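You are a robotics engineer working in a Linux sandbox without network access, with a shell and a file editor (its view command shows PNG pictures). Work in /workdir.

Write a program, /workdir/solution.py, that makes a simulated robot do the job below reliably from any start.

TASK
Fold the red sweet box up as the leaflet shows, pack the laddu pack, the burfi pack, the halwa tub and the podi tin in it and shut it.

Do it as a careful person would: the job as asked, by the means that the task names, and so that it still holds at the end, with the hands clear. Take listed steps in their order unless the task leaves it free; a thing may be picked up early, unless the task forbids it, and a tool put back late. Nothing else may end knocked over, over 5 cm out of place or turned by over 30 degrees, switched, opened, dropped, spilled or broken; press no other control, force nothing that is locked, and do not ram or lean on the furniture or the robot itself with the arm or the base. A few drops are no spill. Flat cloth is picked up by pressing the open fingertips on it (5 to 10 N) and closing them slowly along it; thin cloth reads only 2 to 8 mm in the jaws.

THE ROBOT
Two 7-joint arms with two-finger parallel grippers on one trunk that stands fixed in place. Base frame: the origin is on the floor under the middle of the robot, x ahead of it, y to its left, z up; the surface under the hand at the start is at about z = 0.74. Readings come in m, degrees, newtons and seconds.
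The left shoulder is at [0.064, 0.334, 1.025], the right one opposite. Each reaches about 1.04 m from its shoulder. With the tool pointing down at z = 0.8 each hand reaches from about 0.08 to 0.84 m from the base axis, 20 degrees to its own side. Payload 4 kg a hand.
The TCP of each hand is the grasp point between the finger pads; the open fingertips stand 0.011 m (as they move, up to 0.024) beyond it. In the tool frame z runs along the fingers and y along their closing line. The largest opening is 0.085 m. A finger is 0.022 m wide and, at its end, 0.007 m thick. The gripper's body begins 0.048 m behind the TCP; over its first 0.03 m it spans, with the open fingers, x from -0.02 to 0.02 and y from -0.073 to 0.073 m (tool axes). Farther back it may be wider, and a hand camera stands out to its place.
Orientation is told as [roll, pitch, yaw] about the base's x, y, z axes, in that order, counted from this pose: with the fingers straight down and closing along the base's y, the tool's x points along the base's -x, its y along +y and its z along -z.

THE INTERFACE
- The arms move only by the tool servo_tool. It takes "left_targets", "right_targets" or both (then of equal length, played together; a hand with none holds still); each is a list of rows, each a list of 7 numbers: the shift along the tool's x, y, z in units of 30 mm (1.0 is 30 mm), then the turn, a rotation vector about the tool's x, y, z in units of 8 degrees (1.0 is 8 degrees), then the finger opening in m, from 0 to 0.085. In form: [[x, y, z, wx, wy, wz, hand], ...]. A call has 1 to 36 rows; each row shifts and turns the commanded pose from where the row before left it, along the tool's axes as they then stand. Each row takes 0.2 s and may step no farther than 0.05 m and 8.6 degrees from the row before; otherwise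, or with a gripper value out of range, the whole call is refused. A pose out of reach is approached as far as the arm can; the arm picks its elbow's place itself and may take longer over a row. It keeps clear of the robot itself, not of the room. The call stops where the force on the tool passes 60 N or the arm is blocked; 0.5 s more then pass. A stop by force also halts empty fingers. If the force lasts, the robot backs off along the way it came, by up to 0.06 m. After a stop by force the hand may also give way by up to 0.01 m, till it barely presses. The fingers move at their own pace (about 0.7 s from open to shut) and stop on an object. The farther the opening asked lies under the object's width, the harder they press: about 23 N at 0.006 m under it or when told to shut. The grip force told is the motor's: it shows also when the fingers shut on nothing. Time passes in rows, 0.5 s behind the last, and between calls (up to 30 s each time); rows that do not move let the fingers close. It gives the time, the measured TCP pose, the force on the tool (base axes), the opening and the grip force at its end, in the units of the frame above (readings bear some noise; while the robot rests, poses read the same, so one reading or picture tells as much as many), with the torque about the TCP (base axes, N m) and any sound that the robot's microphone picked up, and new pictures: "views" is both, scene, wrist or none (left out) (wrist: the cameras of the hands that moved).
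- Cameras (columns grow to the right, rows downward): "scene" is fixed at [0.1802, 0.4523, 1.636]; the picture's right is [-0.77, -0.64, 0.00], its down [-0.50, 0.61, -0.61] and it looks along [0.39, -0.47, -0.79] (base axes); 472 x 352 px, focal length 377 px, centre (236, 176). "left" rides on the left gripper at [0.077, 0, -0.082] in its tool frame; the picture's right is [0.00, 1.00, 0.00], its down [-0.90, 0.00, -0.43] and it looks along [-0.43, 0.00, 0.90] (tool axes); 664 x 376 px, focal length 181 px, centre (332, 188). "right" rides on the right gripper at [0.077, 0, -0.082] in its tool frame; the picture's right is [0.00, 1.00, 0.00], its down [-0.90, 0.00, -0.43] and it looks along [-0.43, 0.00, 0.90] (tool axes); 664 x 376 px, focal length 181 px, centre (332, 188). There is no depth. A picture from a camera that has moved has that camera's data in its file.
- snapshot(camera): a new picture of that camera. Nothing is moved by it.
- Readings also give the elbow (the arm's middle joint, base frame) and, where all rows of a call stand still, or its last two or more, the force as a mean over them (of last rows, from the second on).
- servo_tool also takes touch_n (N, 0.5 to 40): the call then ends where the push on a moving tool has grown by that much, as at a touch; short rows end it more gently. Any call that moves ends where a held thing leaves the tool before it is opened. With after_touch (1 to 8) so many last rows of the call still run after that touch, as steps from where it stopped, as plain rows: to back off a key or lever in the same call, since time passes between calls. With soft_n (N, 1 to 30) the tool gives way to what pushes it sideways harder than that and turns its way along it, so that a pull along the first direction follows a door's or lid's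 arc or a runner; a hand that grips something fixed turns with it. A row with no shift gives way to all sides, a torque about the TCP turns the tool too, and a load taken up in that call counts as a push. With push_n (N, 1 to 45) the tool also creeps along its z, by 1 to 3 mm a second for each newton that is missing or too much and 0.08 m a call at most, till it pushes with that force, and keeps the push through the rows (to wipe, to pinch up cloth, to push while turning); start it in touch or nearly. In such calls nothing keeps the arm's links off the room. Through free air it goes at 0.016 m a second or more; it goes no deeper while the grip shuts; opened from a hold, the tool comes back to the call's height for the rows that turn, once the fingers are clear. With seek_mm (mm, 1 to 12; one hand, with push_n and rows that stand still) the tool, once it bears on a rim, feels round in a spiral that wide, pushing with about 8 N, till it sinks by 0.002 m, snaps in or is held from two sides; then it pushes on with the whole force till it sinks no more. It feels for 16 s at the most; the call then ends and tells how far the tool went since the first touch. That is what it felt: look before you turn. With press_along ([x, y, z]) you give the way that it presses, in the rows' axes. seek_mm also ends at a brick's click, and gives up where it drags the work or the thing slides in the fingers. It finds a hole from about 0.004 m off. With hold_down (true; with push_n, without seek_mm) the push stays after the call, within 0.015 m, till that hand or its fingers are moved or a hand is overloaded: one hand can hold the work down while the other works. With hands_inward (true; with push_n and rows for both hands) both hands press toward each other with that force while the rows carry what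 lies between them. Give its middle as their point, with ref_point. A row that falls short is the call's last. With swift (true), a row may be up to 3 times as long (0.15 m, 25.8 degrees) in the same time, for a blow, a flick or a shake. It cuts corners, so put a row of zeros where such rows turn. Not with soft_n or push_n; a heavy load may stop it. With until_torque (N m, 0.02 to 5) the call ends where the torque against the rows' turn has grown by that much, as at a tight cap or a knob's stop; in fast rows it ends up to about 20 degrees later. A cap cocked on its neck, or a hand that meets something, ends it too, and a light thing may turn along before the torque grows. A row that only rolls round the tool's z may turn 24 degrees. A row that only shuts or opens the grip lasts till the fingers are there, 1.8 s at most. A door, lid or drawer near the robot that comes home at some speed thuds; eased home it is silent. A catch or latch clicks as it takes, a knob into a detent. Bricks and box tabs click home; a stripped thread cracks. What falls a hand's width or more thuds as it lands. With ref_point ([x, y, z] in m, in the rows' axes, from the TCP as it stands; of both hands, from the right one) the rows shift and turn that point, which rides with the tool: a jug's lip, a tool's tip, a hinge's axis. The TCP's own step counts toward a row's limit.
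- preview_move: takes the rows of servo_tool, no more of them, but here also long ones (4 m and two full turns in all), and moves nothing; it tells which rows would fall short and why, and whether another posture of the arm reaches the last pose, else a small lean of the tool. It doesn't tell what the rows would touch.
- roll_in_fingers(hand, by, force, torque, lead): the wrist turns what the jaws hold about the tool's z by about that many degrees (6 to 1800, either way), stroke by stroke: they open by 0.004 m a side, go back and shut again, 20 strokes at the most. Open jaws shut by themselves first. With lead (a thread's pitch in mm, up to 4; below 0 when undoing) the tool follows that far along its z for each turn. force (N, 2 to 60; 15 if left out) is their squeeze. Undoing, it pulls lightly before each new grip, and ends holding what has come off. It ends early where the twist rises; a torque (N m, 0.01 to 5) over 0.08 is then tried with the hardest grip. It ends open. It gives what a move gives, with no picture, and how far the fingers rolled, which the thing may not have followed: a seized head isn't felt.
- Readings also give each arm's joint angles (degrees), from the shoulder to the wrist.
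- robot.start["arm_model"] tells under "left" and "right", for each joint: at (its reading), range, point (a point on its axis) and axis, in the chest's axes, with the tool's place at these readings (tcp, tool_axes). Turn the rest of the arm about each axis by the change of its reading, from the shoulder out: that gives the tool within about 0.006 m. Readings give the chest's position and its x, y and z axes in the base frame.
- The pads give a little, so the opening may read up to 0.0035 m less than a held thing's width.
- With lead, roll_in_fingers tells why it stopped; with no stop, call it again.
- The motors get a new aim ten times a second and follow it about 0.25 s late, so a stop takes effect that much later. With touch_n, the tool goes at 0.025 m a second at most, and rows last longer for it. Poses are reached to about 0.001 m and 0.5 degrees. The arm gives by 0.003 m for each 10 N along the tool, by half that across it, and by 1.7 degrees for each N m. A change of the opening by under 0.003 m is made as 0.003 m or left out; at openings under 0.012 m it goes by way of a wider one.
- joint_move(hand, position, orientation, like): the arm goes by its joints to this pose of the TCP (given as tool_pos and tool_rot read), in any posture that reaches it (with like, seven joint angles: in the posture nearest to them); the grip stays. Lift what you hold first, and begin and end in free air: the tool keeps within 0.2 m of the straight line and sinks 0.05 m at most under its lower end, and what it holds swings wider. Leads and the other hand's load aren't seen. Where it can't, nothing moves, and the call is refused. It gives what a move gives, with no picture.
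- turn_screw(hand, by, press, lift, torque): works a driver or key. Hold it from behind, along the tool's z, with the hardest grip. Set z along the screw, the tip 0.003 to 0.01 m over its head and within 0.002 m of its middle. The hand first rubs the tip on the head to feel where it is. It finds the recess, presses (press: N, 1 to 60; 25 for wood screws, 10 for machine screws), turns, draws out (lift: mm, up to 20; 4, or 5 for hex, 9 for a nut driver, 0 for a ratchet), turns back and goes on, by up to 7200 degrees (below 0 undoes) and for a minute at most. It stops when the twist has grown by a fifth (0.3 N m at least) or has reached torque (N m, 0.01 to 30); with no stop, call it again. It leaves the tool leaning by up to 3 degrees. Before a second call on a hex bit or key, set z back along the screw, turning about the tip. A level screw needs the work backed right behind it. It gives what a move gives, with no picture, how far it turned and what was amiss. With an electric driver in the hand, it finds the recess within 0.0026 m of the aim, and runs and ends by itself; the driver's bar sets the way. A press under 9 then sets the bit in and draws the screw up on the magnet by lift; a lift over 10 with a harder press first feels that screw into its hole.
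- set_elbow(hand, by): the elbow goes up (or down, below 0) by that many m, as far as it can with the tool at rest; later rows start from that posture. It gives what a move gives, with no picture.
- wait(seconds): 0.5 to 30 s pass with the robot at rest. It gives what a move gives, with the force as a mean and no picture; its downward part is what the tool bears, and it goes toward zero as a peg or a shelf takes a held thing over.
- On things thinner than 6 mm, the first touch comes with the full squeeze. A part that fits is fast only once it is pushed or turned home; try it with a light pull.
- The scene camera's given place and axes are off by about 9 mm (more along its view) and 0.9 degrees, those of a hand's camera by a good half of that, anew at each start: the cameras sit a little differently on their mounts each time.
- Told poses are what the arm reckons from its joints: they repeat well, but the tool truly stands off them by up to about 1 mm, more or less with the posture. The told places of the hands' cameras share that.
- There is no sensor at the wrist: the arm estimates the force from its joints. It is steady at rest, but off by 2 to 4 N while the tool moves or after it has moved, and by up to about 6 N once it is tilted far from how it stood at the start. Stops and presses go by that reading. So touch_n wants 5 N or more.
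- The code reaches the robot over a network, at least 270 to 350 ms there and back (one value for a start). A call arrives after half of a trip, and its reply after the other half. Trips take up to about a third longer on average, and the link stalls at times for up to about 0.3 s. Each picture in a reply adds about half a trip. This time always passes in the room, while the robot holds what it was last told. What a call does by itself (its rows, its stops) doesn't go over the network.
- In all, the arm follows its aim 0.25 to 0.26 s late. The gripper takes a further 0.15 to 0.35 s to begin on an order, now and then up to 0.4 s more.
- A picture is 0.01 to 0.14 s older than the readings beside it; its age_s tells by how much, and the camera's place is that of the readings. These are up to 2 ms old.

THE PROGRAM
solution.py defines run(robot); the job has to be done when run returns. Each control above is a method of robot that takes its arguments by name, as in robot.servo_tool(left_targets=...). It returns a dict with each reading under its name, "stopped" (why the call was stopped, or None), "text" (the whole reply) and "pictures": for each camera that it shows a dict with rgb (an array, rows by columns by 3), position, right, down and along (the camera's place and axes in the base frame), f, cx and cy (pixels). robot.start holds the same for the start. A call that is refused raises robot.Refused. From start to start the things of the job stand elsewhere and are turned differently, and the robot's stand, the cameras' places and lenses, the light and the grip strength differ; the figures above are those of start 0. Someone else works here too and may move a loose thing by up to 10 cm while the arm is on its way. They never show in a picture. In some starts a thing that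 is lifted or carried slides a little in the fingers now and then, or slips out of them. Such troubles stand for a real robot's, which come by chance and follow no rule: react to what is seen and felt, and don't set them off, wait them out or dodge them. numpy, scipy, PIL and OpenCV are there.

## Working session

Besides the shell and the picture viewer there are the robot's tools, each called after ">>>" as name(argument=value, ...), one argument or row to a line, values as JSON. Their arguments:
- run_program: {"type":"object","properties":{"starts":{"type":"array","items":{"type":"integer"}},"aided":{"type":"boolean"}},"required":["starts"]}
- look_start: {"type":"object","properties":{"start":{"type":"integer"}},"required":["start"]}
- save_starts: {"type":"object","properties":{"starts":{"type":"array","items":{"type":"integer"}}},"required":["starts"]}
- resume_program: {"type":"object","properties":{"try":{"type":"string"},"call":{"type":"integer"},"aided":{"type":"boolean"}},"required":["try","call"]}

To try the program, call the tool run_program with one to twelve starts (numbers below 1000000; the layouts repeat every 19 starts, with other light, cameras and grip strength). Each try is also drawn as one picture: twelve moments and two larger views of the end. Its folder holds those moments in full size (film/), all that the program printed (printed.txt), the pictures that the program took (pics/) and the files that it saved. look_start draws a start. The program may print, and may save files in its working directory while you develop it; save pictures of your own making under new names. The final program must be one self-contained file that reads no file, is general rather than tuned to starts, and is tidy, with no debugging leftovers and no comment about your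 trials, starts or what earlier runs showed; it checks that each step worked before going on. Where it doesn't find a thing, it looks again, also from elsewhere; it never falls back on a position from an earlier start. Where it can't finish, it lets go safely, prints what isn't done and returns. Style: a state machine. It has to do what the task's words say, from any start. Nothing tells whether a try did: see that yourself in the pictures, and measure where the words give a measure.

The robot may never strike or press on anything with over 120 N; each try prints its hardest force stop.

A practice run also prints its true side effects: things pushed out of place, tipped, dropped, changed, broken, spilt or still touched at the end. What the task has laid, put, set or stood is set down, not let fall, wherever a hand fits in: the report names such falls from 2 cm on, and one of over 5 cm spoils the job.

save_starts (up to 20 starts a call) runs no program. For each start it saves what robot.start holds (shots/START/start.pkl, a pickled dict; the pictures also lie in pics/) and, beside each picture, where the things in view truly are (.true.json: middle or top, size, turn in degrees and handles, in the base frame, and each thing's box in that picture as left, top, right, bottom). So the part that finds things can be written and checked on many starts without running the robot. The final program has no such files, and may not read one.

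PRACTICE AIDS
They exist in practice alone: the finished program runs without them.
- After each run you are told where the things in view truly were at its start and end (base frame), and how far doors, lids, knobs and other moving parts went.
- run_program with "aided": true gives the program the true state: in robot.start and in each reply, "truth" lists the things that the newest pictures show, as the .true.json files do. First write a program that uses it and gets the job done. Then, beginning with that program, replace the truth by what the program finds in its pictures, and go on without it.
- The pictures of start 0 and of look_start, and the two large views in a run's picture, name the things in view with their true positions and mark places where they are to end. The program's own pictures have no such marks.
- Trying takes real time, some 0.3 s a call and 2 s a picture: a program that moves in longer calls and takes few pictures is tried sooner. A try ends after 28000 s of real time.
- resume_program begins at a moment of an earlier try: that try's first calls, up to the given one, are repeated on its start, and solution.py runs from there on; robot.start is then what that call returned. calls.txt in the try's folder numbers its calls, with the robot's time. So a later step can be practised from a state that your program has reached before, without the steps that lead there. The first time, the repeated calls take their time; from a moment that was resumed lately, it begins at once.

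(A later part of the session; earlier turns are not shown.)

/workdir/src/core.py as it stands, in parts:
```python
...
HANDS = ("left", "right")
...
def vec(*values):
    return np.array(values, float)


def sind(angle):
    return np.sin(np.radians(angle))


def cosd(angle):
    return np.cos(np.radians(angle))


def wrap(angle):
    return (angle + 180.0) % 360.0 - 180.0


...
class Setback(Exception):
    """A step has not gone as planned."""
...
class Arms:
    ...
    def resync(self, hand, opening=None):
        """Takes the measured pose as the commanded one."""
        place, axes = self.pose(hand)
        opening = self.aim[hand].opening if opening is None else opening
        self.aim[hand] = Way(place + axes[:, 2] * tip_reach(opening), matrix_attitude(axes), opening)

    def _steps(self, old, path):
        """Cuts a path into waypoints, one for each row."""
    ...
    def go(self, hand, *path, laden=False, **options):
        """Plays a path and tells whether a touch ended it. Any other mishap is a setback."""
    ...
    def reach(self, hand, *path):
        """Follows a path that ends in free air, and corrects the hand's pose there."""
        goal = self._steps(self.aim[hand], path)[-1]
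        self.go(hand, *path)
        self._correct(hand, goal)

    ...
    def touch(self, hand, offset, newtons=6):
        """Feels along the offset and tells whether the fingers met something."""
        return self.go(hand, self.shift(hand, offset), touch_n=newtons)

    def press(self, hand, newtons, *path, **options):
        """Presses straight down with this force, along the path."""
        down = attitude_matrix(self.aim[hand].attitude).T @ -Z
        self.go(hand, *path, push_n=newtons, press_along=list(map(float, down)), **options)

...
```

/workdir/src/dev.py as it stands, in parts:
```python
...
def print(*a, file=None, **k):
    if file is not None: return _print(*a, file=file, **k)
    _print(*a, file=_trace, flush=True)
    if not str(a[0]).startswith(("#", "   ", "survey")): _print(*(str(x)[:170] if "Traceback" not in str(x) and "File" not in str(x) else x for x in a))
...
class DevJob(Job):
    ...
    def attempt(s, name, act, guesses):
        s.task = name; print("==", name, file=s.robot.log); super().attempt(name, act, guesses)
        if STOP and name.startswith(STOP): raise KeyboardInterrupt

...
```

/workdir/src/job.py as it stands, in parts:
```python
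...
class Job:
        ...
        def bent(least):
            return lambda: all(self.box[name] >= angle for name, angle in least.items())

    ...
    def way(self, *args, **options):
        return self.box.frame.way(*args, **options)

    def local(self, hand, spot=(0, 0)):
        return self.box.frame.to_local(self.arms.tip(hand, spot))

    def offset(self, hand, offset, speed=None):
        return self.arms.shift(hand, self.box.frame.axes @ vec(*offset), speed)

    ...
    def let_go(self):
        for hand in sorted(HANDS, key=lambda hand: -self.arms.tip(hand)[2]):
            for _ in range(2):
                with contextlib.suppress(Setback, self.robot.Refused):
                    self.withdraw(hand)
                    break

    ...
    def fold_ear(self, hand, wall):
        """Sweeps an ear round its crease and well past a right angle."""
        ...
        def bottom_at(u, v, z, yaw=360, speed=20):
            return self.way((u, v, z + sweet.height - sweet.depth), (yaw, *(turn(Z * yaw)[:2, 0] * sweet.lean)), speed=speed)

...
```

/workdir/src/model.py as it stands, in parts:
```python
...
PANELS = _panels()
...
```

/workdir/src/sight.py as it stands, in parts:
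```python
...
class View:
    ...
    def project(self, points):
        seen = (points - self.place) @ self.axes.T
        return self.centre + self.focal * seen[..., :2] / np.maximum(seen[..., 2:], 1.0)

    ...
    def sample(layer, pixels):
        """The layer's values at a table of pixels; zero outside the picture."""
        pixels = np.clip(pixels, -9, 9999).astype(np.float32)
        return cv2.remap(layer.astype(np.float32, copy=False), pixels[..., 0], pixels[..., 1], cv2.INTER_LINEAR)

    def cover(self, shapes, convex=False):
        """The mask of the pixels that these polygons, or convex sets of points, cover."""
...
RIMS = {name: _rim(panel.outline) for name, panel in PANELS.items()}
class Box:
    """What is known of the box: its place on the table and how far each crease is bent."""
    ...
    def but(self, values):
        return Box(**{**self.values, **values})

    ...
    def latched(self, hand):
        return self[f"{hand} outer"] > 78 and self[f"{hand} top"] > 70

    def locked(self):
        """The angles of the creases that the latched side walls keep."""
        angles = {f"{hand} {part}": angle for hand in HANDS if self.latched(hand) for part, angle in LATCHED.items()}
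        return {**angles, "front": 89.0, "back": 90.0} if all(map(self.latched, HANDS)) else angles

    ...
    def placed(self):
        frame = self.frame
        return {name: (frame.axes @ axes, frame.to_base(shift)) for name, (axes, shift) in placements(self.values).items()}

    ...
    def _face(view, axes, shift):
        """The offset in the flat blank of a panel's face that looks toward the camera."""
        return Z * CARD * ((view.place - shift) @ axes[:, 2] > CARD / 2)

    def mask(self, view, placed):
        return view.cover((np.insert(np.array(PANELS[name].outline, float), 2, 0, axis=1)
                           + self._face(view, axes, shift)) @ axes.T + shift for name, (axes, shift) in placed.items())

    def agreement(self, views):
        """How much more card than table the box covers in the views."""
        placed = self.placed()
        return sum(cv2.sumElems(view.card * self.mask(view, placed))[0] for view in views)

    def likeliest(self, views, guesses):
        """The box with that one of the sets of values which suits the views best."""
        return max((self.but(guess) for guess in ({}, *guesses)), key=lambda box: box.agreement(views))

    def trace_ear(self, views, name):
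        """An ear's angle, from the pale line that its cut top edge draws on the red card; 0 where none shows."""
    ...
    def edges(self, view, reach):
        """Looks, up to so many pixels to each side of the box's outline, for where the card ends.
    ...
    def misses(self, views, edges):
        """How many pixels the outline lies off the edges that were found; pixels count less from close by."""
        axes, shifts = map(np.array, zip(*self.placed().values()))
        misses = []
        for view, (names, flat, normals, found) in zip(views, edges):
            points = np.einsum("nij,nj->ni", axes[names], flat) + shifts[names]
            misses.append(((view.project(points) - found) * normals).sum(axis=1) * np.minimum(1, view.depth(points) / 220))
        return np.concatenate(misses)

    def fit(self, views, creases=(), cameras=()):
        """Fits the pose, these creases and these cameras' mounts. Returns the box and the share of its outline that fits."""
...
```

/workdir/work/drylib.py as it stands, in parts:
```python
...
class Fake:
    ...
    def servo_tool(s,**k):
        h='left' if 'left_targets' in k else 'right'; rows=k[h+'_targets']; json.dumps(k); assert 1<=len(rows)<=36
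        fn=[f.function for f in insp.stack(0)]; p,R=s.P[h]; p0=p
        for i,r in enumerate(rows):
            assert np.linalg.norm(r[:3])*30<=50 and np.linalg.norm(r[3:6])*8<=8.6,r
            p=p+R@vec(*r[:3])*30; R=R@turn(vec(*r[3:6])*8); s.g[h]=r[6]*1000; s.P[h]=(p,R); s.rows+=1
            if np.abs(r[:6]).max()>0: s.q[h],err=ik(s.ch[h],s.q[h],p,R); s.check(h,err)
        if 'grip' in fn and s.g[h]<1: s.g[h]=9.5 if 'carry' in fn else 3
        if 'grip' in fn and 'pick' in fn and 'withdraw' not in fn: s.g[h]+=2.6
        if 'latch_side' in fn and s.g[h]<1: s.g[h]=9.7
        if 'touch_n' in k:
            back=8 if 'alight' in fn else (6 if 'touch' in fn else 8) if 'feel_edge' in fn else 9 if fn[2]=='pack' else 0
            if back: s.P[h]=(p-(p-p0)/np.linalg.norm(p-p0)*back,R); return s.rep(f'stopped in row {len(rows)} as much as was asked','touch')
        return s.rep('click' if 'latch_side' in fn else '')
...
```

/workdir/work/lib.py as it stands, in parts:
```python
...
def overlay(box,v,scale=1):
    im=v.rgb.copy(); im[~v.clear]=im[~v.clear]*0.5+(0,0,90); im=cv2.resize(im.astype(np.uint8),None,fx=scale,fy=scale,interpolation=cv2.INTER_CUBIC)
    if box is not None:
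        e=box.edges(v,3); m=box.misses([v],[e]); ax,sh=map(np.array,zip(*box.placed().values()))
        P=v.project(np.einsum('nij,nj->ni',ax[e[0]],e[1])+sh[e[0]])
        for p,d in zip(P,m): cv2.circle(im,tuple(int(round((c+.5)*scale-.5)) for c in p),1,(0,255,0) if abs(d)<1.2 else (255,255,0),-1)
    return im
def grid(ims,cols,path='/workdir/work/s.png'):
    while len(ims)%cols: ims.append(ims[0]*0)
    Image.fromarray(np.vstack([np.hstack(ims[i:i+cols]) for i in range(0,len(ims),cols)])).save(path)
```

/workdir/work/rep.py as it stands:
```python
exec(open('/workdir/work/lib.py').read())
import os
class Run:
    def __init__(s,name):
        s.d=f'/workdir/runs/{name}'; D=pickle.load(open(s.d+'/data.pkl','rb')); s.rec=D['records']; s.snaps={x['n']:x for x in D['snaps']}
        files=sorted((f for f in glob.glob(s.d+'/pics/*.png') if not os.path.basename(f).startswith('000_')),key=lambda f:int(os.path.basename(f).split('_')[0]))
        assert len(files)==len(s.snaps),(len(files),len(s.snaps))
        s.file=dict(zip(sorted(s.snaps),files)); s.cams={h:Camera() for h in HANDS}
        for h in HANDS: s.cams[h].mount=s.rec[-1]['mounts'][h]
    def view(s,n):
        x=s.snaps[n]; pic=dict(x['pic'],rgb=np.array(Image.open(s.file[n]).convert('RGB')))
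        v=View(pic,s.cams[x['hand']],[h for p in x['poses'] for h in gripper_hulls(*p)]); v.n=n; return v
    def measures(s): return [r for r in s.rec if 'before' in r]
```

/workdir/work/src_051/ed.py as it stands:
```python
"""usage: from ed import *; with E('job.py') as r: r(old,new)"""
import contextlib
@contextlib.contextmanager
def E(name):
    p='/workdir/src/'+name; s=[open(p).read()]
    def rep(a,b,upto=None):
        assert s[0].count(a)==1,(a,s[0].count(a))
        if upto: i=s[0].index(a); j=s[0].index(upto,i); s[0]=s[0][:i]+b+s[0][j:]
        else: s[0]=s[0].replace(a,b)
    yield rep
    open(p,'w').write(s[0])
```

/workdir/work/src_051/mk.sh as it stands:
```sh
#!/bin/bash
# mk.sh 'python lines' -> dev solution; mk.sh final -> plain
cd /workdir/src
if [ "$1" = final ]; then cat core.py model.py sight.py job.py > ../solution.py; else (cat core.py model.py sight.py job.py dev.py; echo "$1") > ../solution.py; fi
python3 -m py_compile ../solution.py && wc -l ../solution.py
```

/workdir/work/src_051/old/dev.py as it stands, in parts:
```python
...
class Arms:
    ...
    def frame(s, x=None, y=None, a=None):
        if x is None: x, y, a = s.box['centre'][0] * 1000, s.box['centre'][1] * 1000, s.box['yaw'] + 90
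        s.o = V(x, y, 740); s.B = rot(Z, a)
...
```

```bash
cd /workdir; for s in 5 14 17; do echo "--- $s"; grep -v "^Setback\|^Giving\|^wall\|sweets" runs/052_start$s/trace.txt | cut -c1-130 | sed -n '/front wall up/,$p' | head -12; done; for s in 0 8 15; do echo "--- $s"; grep -A1 "VISION\|REFUSED" runs/052_start$s/trace.txt | grep -v "^--" | cut -c1-90 | paste - - ; grep "start the front" runs/052_start$s/trace.txt; done
```

```text
--- 5
#211 644s stand the front wall up: y=248 front=81 
      VISION RFE 109/-1
#234 715s fold the right ears in: RBE=81 
#263 807s fold the left ears in: front=77 LFE=80 LBE=80 
      VISION RFE 106/-1
#295 889s roll the right wall over: x=486 
      VISION RFE 106/-1
#329 975s roll the right wall over: y=251 RT=10 RI=13 
      VISION RFE 105/-1
#352 1041s roll the right wall over: RT=13 RI=10 
      VISION RFE 105/-1
#374 1105s roll the right wall over: x=489 y=254 RT=16 
--- 14
#193 516s stand the front wall up: y=253 front=82 
      VISION RFE 107/-1
#218 590s fold the right ears in: RBE=83 
#246 682s fold the left ears in: front=79 LFE=80 LBE=82 
      VISION RFE 106/-1
#275 761s roll the right wall over: x=461 y=256 
#306 842s roll the right wall over:  
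#337 923s roll the right wall over: y=260 RT=8 RI=15 
#361 990s roll the right wall over:  
#385 1057s roll the right wall over: x=464 RT=13 RI=11 
#408 1123s roll the right wall over: y=263 RT=9 RI=16 
--- 17
#216 604s stand the front wall up: y=230 front=81 
#245 694s fold the right ears in: front=78 RFE=80 RBE=81 
#274 787s fold the left ears in: LFE=82 LBE=81 
#296 845s roll the right wall over:  
#318 904s roll the right wall over:  
#341 964s roll the right wall over:  
#365 1026s roll the right wall over: y=233 
#388 1086s roll the right wall over:  
#411 1146s roll the right wall over:  
--- 0
      VISION front 36/31 tuck 0/6	#103 248s start the front crease: x=312 front=31 lid=34 tuck=6 
      VISION front 85/91	#316 804s roll the right wall over: front=91 back=91 RFE=90 RBE=90 RO=90 RT=93 RI=86 
      VISION x 445/440 tuck -10/-5	#391 977s move the box: x=440 RT=90 RI=90 
      VISION x 445/440	#414 1049s fold the right wing in: RW=89 
      VISION x 446/440 tuck -10/-5	#437 1109s fold the left wing in: LW=89 
      VISION x 446/441 tuck 57/66	#459 1163s fold the tuck flap: tuck=66 
      VISION x 446/441 tuck 57/66	#480 1212s pack the laddu pack:  packed 1
      VISION x 446/441 tuck 56/66	#504 1261s pack the burfi pack:  packed 2
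      VISION x 446/441 tuck 56/66	#524 1309s pack the halwa tub:  packed 3
      VISION tuck 57/66	#544 1351s pack the podi tin:  packed 4
#103 248s start the front crease: x=312 front=31 lid=34 tuck=6 
--- 8
      REFUSED 50 servo_tool row 1 steps farther than a row can; nothing moved {}	#56 150s move the box: y=235 yaw=1 
      VISION tuck 0/7	#106 258s start the front crease: x=358 y=235 front=29 lid=36 tuck=7 
      VISION tuck 0/7	#119 279s move the box: x=396 y=248 
      VISION front 84/91	#379 944s move the box: x=509 y=89 yaw=0 front=91 
      VISION x 446/440 tuck -10/-5	#435 1086s move the box: x=440 RT=92 
      VISION x 446/440	#459 1160s fold the right wing in: y=92 RW=89 
      VISION x 446/441	#481 1216s fold the left wing in: LW=90 
      VISION x 448/443 tuck 56/66	#503 1270s fold the tuck flap: x=443 tuck=66 
      VISION x 448/442 tuck 56/66	#524 1326s pack the laddu pack:  packed 1
      VISION x 448/443 tuck 56/66	#545 1379s pack the burfi pack:  packed 2
      VISION x 449/443 tuck 56/66	#566 1423s pack the halwa tub:  packed 3
      VISION x 448/443 tuck 56/66	#586 1466s pack the podi tin:  packed 4
#106 258s start the front crease: x=358 y=235 front=29 lid=36 tuck=7 
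--- 15
      VISION front 36/31	#124 260s start the front crease: x=268 front=31 lid=34 tuck=4 
      VISION x 446/439 tuck -10/-6	#431 1058s fold the right wing in: RW=90 
#124 260s start the front crease: x=268 front=31 lid=34 tuck=4 
```

```bash
cd /workdir; sed -n '/== fold the right ears/,/== fold the left/p' runs/052_start14/log.txt | grep "fold_ear" | cut -c1-210 | head -24; grep -E "feel_edge" runs/052_start17/log.txt | cut -c1-190 | head -16
```

```text
194 532 r stand_back<fold_ears [  13.9 -164.4  240.4] g0.0 F [ 0 -1  0]  
195 534 l hover<alight<hold<hold_base<fold_ears [ -7.5  44.3 240.1] g0.0 F [ 0 -1  0]  
196 536 l hover<alight<hold<hold_base<fold_ears [-8.6 44.6 75. ] g0.0 F [-1 -1  1]  
197 540 l touch<alight<hold<hold_base<fold_ears [-8.6 45.1  5.7] g0.0 F [ 0 -1  3]  touch
198 543 l press<hold<hold_base<fold_ears [-8.4 45.3  5.2] g0.0 F [-5 -5 30]  
199 543 snap left views<check_unmoved<hold<hold_base<fold_ears
200 543 snap right views<check_unmoved<hold<hold_base<fold_ears
201 546 r fold_ears [   0.9 -199.6  109.5] g0.0 F [1 1 2]  
202 549 r fold_ear<fold_ears [  94.2 -121.4   15. ] g0.0 F [ 0 -1  3]  
203 553 r fold_ear<fold_ears [ 35.2 -71.7  33.9] g0.0 F [ 0 -3  1]  
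204 560 r fold_ear<fold_ears [ 35.5 -71.3  33.4] g0.0 F [ 0 -2  2]  
205 563 r fold_ear<fold_ears [  51.3 -132.    28.4] g0.0 F [-1  0  1]  
206 564 r fold_ear<fold_ears [  -0.3 -200.2  109.6] g0.0 F [ 2 -2 -1]  
71 247 l feel_edge<raise_lid [242.1  19.6  12.2] g85.1 F [ 0 -2  0]  
72 249 l touch<feel_edge<raise_lid [244.6  19.2   1.8] g86.1 F [1 0 3]  
89 283 l feel_edge<raise_lid [242.   21.   12.6] g85.1 F [-1  0 -2]  
90 284 l _correct<feel_edge<raise_lid [242.2  19.8  12.1] g85.1 F [-1  0 -2]  
91 286 l touch<feel_edge<raise_lid [242.6  19.7   4.2] g85.1 F [-1  0 -2]  touch
92 287 l feel_edge<raise_lid [241.3  20.8   4.1] g85.1 F [-2  0 -2]  
93 288 l feel_edge<raise_lid [235.4  20.7   4.8] g85.1 F [0 0 0]  touch
283 821 r feel_edge<roll_side<fold_side [   0.6 -228.5    7.7] g0.0 F [4 0 3]  
284 822 r touch<feel_edge<roll_side<fold_side [   0.1 -228.9    7.8] g0.0 F [4 1 0]  touch
285 823 r feel_edge<roll_side<fold_side [  -0.3 -228.7    8.3] g0.0 F [2 2 0]  
286 825 r feel_edge<roll_side<fold_side [  -0.5 -212.1    7.8] g0.0 F [1 0 0]  
305 880 r feel_edge<roll_side<fold_side [  -0.1 -229.1    8. ] g0.0 F [1 0 0]  
306 882 r touch<feel_edge<roll_side<fold_side [  -0.  -229.     7.8] g0.0 F [3 1 1]  touch
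307 883 r feel_edge<roll_side<fold_side [  -0.8 -228.3    8.1] g0.0 F [2 0 1]  
308 884 r feel_edge<roll_side<fold_side [  -0.4 -211.6    8.1] g0.0 F [ 3  0 -1]  
327 939 r feel_edge<roll_side<fold_side [  -0.4 -229.2    7.9] g0.0 F [3 0 0]  
```

```bash
cd /workdir; sed -n '/== roll the right/,/== roll the right/p' runs/052_start14/log.txt | grep "roll_side" | cut -c1-150 | head -12; sed -n '/^47 /,/^51 /p' runs/052_start8/log.txt | cut -c1-150; grep -B1 -A1 "out of reach" runs/052_start15/log.txt | cut -c1-250 | head; cat > /tmp/a.py <<'EOF'
exec(open('/workdir/work/rep.py').read())
ims=[]
for name,task in (('052_start14','fold the left ears'),('052_start0','fold the tuck')):
    R=Run(name)
    r=[r for r in R.measures() if r['task'].startswith(task)][-1]
    V=[R.view(n) for n in r['views']]; b=Box(**r['after']).but(r['true'])
    ims+=[overlay(b,v,2)[30:490,400:1000] for v in (V[0],V[2])]
grid(ims,2)
EOF
python3 /tmp/a.py
```

```text
254 714 r roll_side<fold_side [  -0.3 -230.3  240.7] g0.0 F [0 0 0]  
255 716 r feel_edge<roll_side<fold_side [   0.7 -228.4    7.6] g0.0 F [ 1  0 -1]  
256 718 r touch<feel_edge<roll_side<fold_side [  -0.6 -229.5    0.4] g0.0 F [0 0 1]  touch
257 719 r feel_edge<roll_side<fold_side [   0.7 -227.5    0.7] g0.0 F [-2  0 -1]  
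258 720 r feel_edge<roll_side<fold_side [   0.7 -218.8    0.4] g0.0 F [ 1 -1 -1]  touch
259 724 r roll_side<fold_side [   1.8 -196.1   44.3] g0.0 F [ 0 -7  3]  
260 729 r roll_side<fold_side [   1.8 -195.7   44.6] g0.0 F [ 1 -6  3]  
261 731 r roll_side<fold_side [   0.1 -212.9   36.6] g0.0 F [ 0  0 -1]  
262 732 r roll_side<fold_side [  -0.1 -229.7    3. ] g0.0 F [ 1 -1  1]  
263 739 r roll_side<fold_side [ 10.9 -69.9  79.8] g0.0 F [ 1 -2  1]  
264 739 snap left views<roll_side<fold_side
265 739 snap right views<roll_side<fold_side
47 122 l press<swivel<move_box [   0.4 -123.6    2.2] g85.7 F [-2  3 14]  
48 124 l press<swivel<move_box [ -19.8 -117.3    1.6] g86.9 F [ 4 -2  8]  
49 125 l withdraw<let_go [  -5.7 -124.6   13.5] g84.8 F [ 1  1 -3]  stopped in row 3 (left hand): the held thing left the tool; the commanded pose is 
51 128 l withdraw<let_go [  -5.7 -124.1  240.3] g84.8 F [ 1  0 -1]  
33 80 snap right views<check_unmoved<slide<move_box
34 85 r press<slide<move_box [-146.3  -31.6    3.2] g0.0 F [ 2  1 12]  right hand out of reach, approached as far as the arm can: row 15 (row 15: the arm would meet the robot's body; short by 0.008 m and 0.0 degrees)
35 88 r withdraw<let_go [-149.9  -32.1  231.8] g0.0 F [-3  0  2]  
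```

View /workdir/work/s.png

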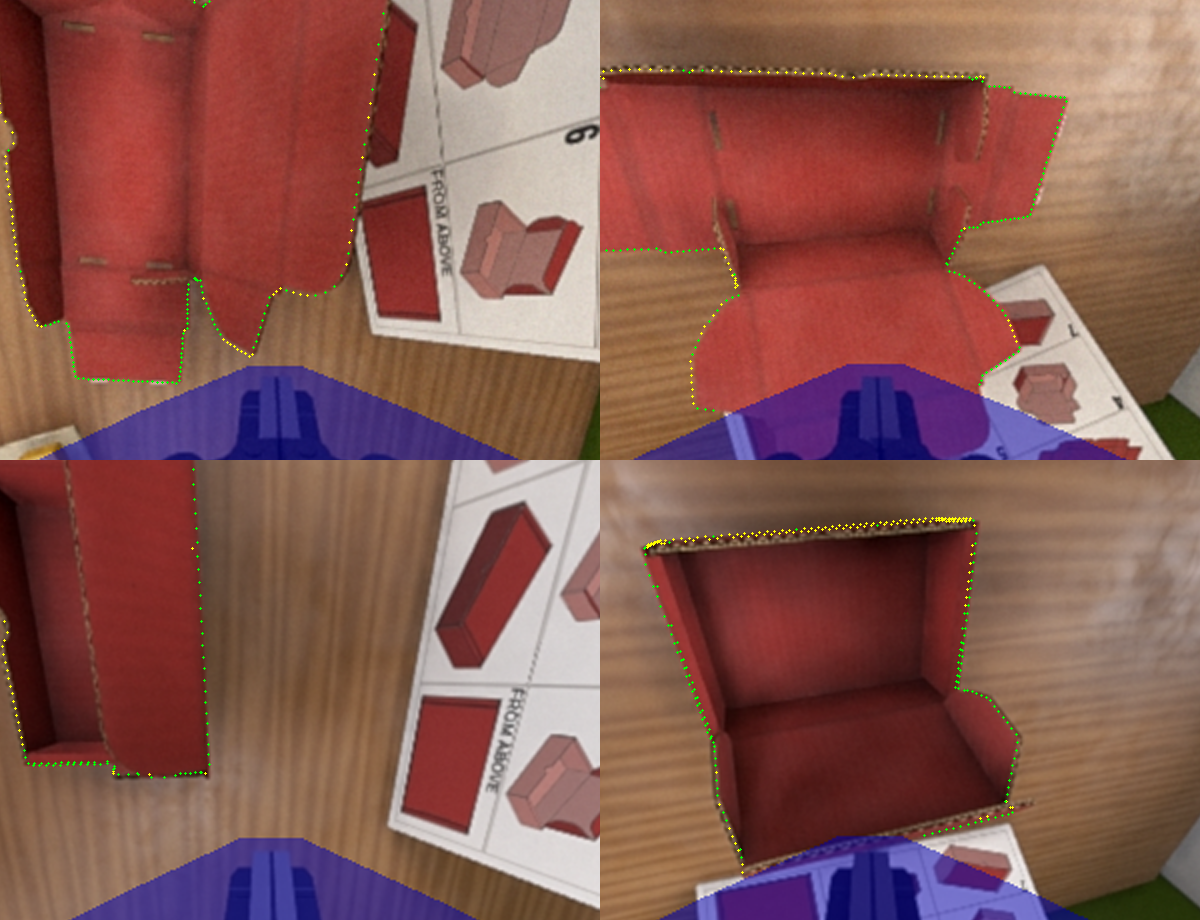

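```bash
cd /workdir; cat > /tmp/a.py <<'EOF'
exec(open('/workdir/work/rep.py').read())
names=list(PANELS)
for name in ('052_start0','052_start8','052_start15'):
  R=Run(name)
  for task in ('fold the left ears','fold the tuck'):
    r=[r for r in R.measures() if r['task'].startswith(task)][-1]
    V=[R.view(n) for n in r['views']]; b=Box(**r['after']).but(r['true'])
    for v,l in zip(V,'BLA'):
        e=b.edges(v,5); m=((v.project(np.einsum('nij,nj->ni',np.array([p[0] for p in b.placed().values()])[e[0]],e[1])+np.array([p[1] for p in b.placed().values()])[e[0]])-e[3])*e[2]).sum(1)
        out=[]
        for i in np.unique(e[0]):
            if names[i] in('front','base','lid','tuck'):
                top=(e[0]==i)&(np.abs(e[2][:,0 if l!='A' else 1])>.8)&np.isfinite(m)
                if top.sum()>4: out.append('%s %d %.1f'%(names[i],top.sum(),np.median(m[top])))
        print(name[4:],task[9:14],l,out)
r=[r for r in Run('052_start0').measures() if r['task'].startswith('fold the tuck')][-1]; R=Run('052_start0'); V=[R.view(n) for n in r['views']]; b=Box(**r['after']).but(r['true'])
grid([overlay(b,V[0],8)[500:860,1480:1880],overlay(b,V[2],8)[280:640,2400:2800]],2)
EOF
python3 /tmp/a.py
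```

```text
start0 left  B ['front 32 1.5', 'tuck 22 -1.1']
start0 left  L ['front 12 1.5']
start0 left  A ['front 34 2.2']
start0 tuck B ['front 34 1.8', 'tuck 28 -0.2']
start0 tuck L ['front 13 1.6']
start0 tuck A ['base 29 5.4', 'front 7 4.9', 'tuck 13 -0.7']
start8 left  B ['front 32 1.3', 'tuck 20 -1.0']
start8 left  L ['front 11 0.6']
start8 left  A ['front 34 1.4']
start8 tuck B ['front 34 2.1', 'tuck 28 -0.7']
start8 tuck L ['front 13 0.7']
start8 tuck A ['base 18 5.3', 'front 7 4.9', 'lid 6 -1.6', 'tuck 17 -0.1']
start15 left  B ['front 33 1.5', 'tuck 21 -0.7']
start15 left  L ['front 8 0.6']
start15 left  A ['front 34 1.6']
start15 tuck B ['base 22 -0.1', 'lid 20 -0.3']
start15 tuck L ['front 17 1.7', 'lid 17 -1.0']
start15 tuck A ['front 35 1.7', 'tuck 41 -1.5']
```

View /workdir/work/s.png

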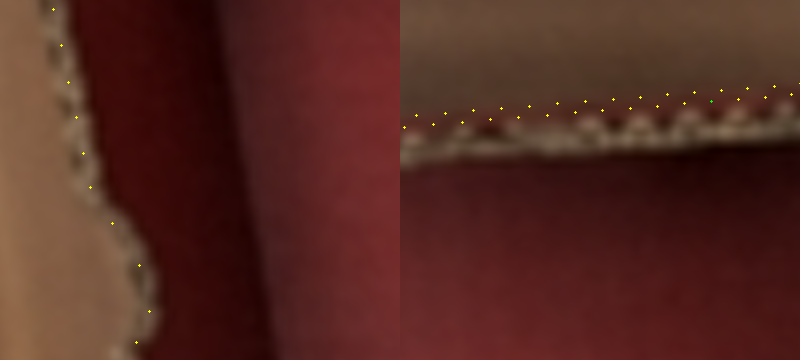

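```bash
cd /workdir; cat > work/vis.py <<'EOF'
exec(open('/workdir/work/rep.py').read())
def short(n): return "".join(w[0] for w in n.split()).upper() if " " in n else n
E={}; shares=[]
for name in sys.argv[1:]:
    R=Run(name); rec=R.rec
    for i,r in enumerate(rec):
        if 'before' not in r or 'x' not in r['true'] or not r['ok']: continue
        V=[R.view(n) for n in r['views']]; b=Box(**r['before']); g=r['guesses']; locked=b.locked(); cre=[]
        if abs(b['x']-r['true']['x'])>12: b=b.but({k:r['after'][k] for k in Box.POSE})
        if g is not None:
            b=b.likeliest(V,g); cre=[n for n in PANELS if "ear" not in n and n not in locked and (b[n]>0 or b["back"]>0 and n in("lid","tuck"))]
        f,sh=b.fit(V,cre); shares.append(sh)
        st=('L' if 'front' in locked else 'W' if b['front']>50 else 'F')+('i' if g is not None else 'c')
        for k,v in r['true'].items():
            if k in Box.POSE or k in cre and 'top' not in k and 'inner' not in k: E.setdefault(st,{}).setdefault(short(k),[]).append(wrap(f[k]-v))
        if g is not None and f['front']>50:
            for h in HANDS:
                for e in (h+' front ear',h+' back ear'):
                    if f[h+' outer']<30 and e in r['true']:
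                        a=f.trace_ear(V,e)
                        if abs(a-r['true'][e])>9: print(name,r['task'][:18],e,a,r['true'][e])
for st,d in sorted(E.items()): print(st,' '.join('%s %.1f±%.1f(%.0f)'%(k,np.mean(v),np.std(v),max(v,key=abs)) for k,v in d.items()))
print('share min',np.sort(shares)[:6].round(2).tolist())
EOF
RUNS="052_start0 052_start8 052_start15 052_start5 052_start14 052_start17"; python3 work/vis.py $RUNS | grep -v " ear "; cd src; cat > /tmp/e.py <<'EOF'
import sys; sys.path.insert(0,'/workdir/src')
from ed import *
with E('sight.py') as r:
    r('''        flat = [RIMS[name][0] + self._face(view, *placed[name]) for name in PANELS]
''','''        flat = [RIMS[name][0] + self._face(view, *placed[name], LIP * (name == "front")) for name in PANELS]
''')
    r('''    def _face(view, axes, shift):''','''    def _face(view, axes, shift, lip=0.0):''')
    r('''        return Z * CARD * ((view.place - shift) @ axes[:, 2] > CARD / 2)''','''        return Z * (CARD + lip if (view.place - shift) @ axes[:, 2] > CARD / 2 else -lip)''')
    r('''        covered = view.sample(self.mask(view, placed), pixels''','''        axes, shift = placed["front"]
        lip = view.cover([np.array([(-114, 99, -LIP), (-114, 99, CARD + LIP), (-114, -99, CARD + LIP), (-114, -99, -LIP)]) @ axes.T + shift])
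        covered = view.sample(self.mask(view, placed) > lip * (self["front"] > 50), pixels''')
    r('''        best = max(scores, key=scores.get)
        return float(best[0]) if scores[best] > 0.08 else 0.0''','''        best = max(scores, key=scores.get)
        traced, flat = (self.but({name: angle}).agreement(views) for angle in (best[0], 0.0))
        return float(best[0]) if scores[best] > 0.08 and traced > flat else 0.0''')
    r('np.arange(20.0, 111)','np.arange(20.0, 100)')
    r('''draws on the red card; 0 where none shows.''','''draws on the red card; 0 if it still sticks out.''')
with E('model.py') as r:
    r('''CARD = 2.8
''','''# The pale cut edge on top of the front wall hides a lip of red on either face.
CARD, LIP = 2.8, 2.0
''')
EOF
python3 /tmp/e.py; cd ..; python3 work/vis.py $RUNS
```

```text
Fc x -0.0±0.8(2) y 0.4±0.7(2) yaw -0.0±0.3(1)
Fi x 0.3±0.8(2) y 0.5±0.6(2) yaw 0.0±0.2(1) lid 0.4±0.6(2) front 0.0±1.8(-5) back -0.1±0.5(-1) tuck 1.7±1.6(5)
Lc x 1.8±1.2(4) y -0.2±0.5(1) yaw 0.1±0.7(1)
Li x 3.9±1.9(7) y -0.0±0.4(-1) yaw 0.3±0.3(1) lid 1.1±1.6(3) tuck -4.7±4.6(-11) RW 1.3±0.4(2) LW -0.5±0.8(-2)
Wc x -0.2±0.8(-2) y 0.0±0.6(1) yaw 0.1±0.3(1)
Wi x -0.0±0.9(-2) y 0.4±0.6(2) yaw 0.1±0.3(1) front 1.1±1.8(-8) back -0.6±0.7(-2) lid 0.8±1.1(3) tuck -0.7±1.6(5) RO -0.8±0.2(-1) LO -1.0±0.4(-2)
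share min [0.6, 0.61, 0.62, 0.63, 0.64, 0.64]
Fc x -0.2±0.9(-2) y 0.4±0.8(2) yaw -0.0±0.3(-1)
Fi x 0.3±0.8(2) y 0.5±0.6(2) yaw 0.1±0.2(1) lid 0.4±0.6(2) front -1.2±1.8(-6) back -0.1±0.5(-1) tuck 1.7±1.6(5)
Lc x 1.5±0.7(2) y -0.2±0.5(-1) yaw 0.3±0.6(2)
Li x 0.4±0.4(1) y 0.1±0.4(1) yaw 0.0±0.3(1) lid -0.9±0.6(-2) tuck -1.6±5.1(-9) RW 1.7±0.3(2) LW -0.2±0.5(-2)
Wc x -0.4±0.9(-3) y 0.0±0.6(1) yaw 0.1±0.3(1)
Wi x 0.1±1.1(3) y 0.4±0.6(2) yaw 0.2±0.3(1) front -0.6±1.3(-9) back -0.5±0.8(-2) lid 0.6±1.1(3) tuck -0.6±1.5(5) RO -0.9±0.2(-1) LO -1.0±0.4(-2)
share min [0.64, 0.64, 0.67, 0.67, 0.67, 0.7]
```

```bash
cd /workdir/src; cat > /tmp/e.py <<'EOF'
import sys; sys.path.insert(0,'/workdir/src')
from ed import *
with E('core.py') as r:
    r('''                self.resync(hand)
            if stopped and "as much''','''                self.resync(hand)
                steps = self._steps(self.aim[hand], steps)
            if stopped and "as much''')
    r('''    def touch(self, hand, offset''','''    def feel(self, hand, goal, within, newtons, **options):
        """Moves toward a waypoint and tells whether the fingers met something.

        The force is only an estimate, so a touch that is not within this distance of the waypoint is tried again, harder.
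        """
        for force in (newtons, newtons + 2, newtons + 4):
            if not self.go(hand, goal, touch_n=force, **options):
                return False
            if np.linalg.norm(self.aim[hand].tip - goal.tip) < within:
                break
        return True

''',upto='    def press(')
with E('job.py') as r:
    r('''not self.arms.touch(hand, Z * (point[2] - 83), 7) or''','''not self.arms.feel(hand, self.way(vec(*point) - Z * 12), 21, 7) or''')
    r('''        if not arms.touch(hand, -Z * 14, 5):''','''        if not arms.feel(hand, self.offset(hand, -Z * 20), 15, 5) or self.local(hand, spot)[2] > 3:''')
    r('''arms.go(hand, self.offset(hand, vec(*out, 0) * -16), touch_n=5):''','''arms.feel(hand, self.offset(hand, vec(*out, 0) * -20), 16.5, 5):''')
    r('''self.arms.go("right", self.way(point, attitude), touch_n=8) or''','''self.arms.feel("right", self.way(point, attitude), 0, 7) or''')
    r('''arms.go(hand, frame.way(Z * (sweet.height - sweet.depth), attitude), touch_n=6):''','''arms.feel(hand, frame.way(Z * (sweet.height - sweet.depth), attitude), 18, 6):''')
    r('''        arms.go(hand, bottom_at(u, v, -6), touch_n=5, laden=True)''','''        arms.feel(hand, bottom_at(u, v, -9), 20, 5, laden=True)''')
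    r('bent({"tuck": 50})','bent({"tuck": 45})')
    r('''        if self.box["tuck"] > 40 and self.box["lid"] < 10:''','''        if self.box.latched("left") and self.box["lid"] < 10:''')
    r('''                if step is self.steps[-1] and not step.done():
                    left = [other for other in self.steps if other.site == step.site]
''','')
    r('''                if misplaced:
                    self.attempt(task, partial(self.move_box, self.sites[step.site]), [])
                    continue
                self.attempt(task, step.act, step.guesses)
''','''                if misplaced:
                    self.attempt(task, partial(self.move_box, self.sites[step.site]), [])
                else:
                    self.attempt(task, step.act, step.guesses)
''')
    r('''                        bent({f"{hand} front ear": 62, f"{hand} back ear": 62}), "open", [])''','''                        lambda: not self.open_ears(hand), "open", [])''')
    r('''    def fold_ears(self, hand):''','''    def open_ears(self, hand):
        return [wall for wall in ("front", "back") if self.box[f"{hand} {wall} ear"] < 62]

    def fold_ears(self, hand):''')
    r('''        for wall in ("front", "back"):
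            if self.box[f"{hand} {wall} ear"] < 62:
                self.fold_ear(hand, wall)''','''        for wall in self.open_ears(hand):
            self.fold_ear(hand, wall)''')
    r('''presses its tabs into their slots."""
''','''presses its tabs into their slots."""
        if self.open_ears(hand):
            self.fold_ears(hand)
            self.let_go()
''')
with E('dev.py') as r:
    r('("touch", "press"','("feel", "press"')
EOF
python3 /tmp/e.py; ./mk.sh 'TRUST=False'; cd ..; sed -i "s/back=8 if 'alight' in fn else (6 if 'touch' in fn else 8) if 'feel_edge' in fn else 9 if fn\[2\]=='pack' else 0/back=12 if 'alight' in fn or 'feel_edge' in fn or fn[3]=='pack' else 0/" work/drylib.py; python3 work/dry.py 3 | cut -c1-200 | head -3; sed -n '/== roll the right/,/== roll the right/p' runs/052_start8/log.txt | grep "roll_side" | cut -c1-110 | head -10;  grep "roll the right" runs/052_start8/trace.txt | head -2; cat > /tmp/a.py <<'EOF'
exec(open('/workdir/work/rep.py').read())
rng=np.random.default_rng(0); out=[]
for name in ('052_start0','052_start8'):
    R=Run(name)
    for r in R.measures():
        if 'x' not in r['true']: continue
        V=[R.view(n) for n in r['views']]; b=Box(**r['after']); g=r['guesses']; locked=b.locked(); cre=[]
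        a=rng.uniform(0,360); d=rng.uniform(15,100); b=b.but(dict(x=b['x']+d*cosd(a),y=b['y']+d*sind(a)))
        if g is not None:
            b=b.likeliest(V,g); cre=[n for n in PANELS if "ear" not in n and n not in locked and (b[n]>0 or b["back"]>0 and n in("lid","tuck"))]
        f,sh=b.fit(V,cre); e=np.hypot(f['x']-r['true']['x'],f['y']-r['true']['y'])
        if e>5: out.append((round(sh,2),round(e),r['task'][:14],g is None))
print(len(out),sorted(out)[::-1][:8])
EOF
python3 /tmp/a.py
```

```text
1592 ../solution.py
The box is folded, packed and shut.
3 box 392 121 37 edge 260.0 tray -80.0 {'first': (368, 245), 'back': (368, 245), 'open': (460, 175), 'far': (510, 90), 'near': (440, 90)} s54 r-37 s60 s116 calls 472 t 1090 snaps 112
('fold the right ears in', 'fold_ear', 'r.j6') 3:4
280 714 r roll_side<fold_side [  -0.3 -230.1  240.2] g0.0 F [0 0 0]  
281 716 r feel_edge<roll_side<fold_side [  -0.  -227.6    7.6] g0.0 F [1 0 1]  
282 717 r touch<feel_edge<roll_side<fold_side [  -1.1 -228.     0. ] g0.0 F [0 0 2]  touch
283 718 r feel_edge<roll_side<fold_side [   0.4 -227.9    0. ] g0.0 F [1 0 2]  
284 720 r feel_edge<roll_side<fold_side [   1.3 -215.5    2.3] g0.0 F [0 3 4]  touch
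285 724 r roll_side<fold_side [   1.3 -192.5   41.9] g0.0 F [ 0  0 -1]  
286 729 r roll_side<fold_side [   1.  -192.6   42.2] g0.0 F [0 0 0]  
287 730 r roll_side<fold_side [  -0.7 -215.5   33.9] g0.0 F [0 0 1]  
288 732 r roll_side<fold_side [  -1.  -233.1    1.3] g0.0 F [ 1 -1  0]  
289 733 r _correct<roll_side<fold_side [   0.8 -229.8    2.5] g0.0 F [ 1 -1  0]  
Setback in 'roll the right wall over and latch it': the wall did not come up.
#302 760s roll the right wall over:  
77 [(np.float64(0.39), 19, 'roll the right', False), (np.float64(0.36), 12, 'roll the left ', False), (np.float64(0.29), 6, 'fold the tuck ', True), (np.float64(0.28), 44, 'move the box', False), (np.float64(0.26), 32, 'fold the left ', False), (np.float64(0.24), 42, 'fold the left ', False), (np.float64(0.23), 52, 'fold the right', False), (np.float64(0.23), 30, 'roll the left ', True)]
```

```bash
cd /workdir/src; cat > /tmp/e.py <<'EOF'
import sys; sys.path.insert(0,'/workdir/src')
from ed import *
with E('job.py') as r:
    r('''        """Sets a spot of the fingertips on the table against''','''        """Sets a spot of the fingertips on the table against a flat panel's edge, not on top of it, and gives its place."""
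        arms, start = self.arms, vec(*edge, 0) + vec(*out, 0) * 8
        arms.reach(hand, self.way(start + Z * 60, attitude, spot=spot))
        for _ in range(3):
            arms.reach(hand, self.way((*start[:2], 8), attitude, spot=spot))
            if not arms.feel(hand, self.offset(hand, -Z * 20), 15, 5) or self.local(hand, spot)[2] > 3:
                continue
            start[2] = self.local(hand, spot)[2] + 0.3
            arms.reach(hand, self.way(start, attitude, spot=spot))
            if arms.feel(hand, self.offset(hand, vec(*out, 0) * -20), 16.5, 5) and self.local(hand, spot)[2] < start[2] + 1.3:
                return self.local(hand, spot)
        raise Setback("the card's edge was not felt")

''',upto='    def point_of')
    r('if share > 0.6:','if share > 0.52:')
EOF
python3 /tmp/e.py; ./mk.sh 'TRUST=False'; cd ..; python3 work/dry.py 3 | cut -c1-200 | head -2
```

```text
1594 ../solution.py
The box is folded, packed and shut.
3 box 392 121 37 edge 260.0 tray -80.0 {'first': (368, 245), 'back': (368, 245), 'open': (460, 175), 'far': (510, 90), 'near': (440, 90)} s54 r-37 s60 s116 calls 475 t 1093 snaps 112
```

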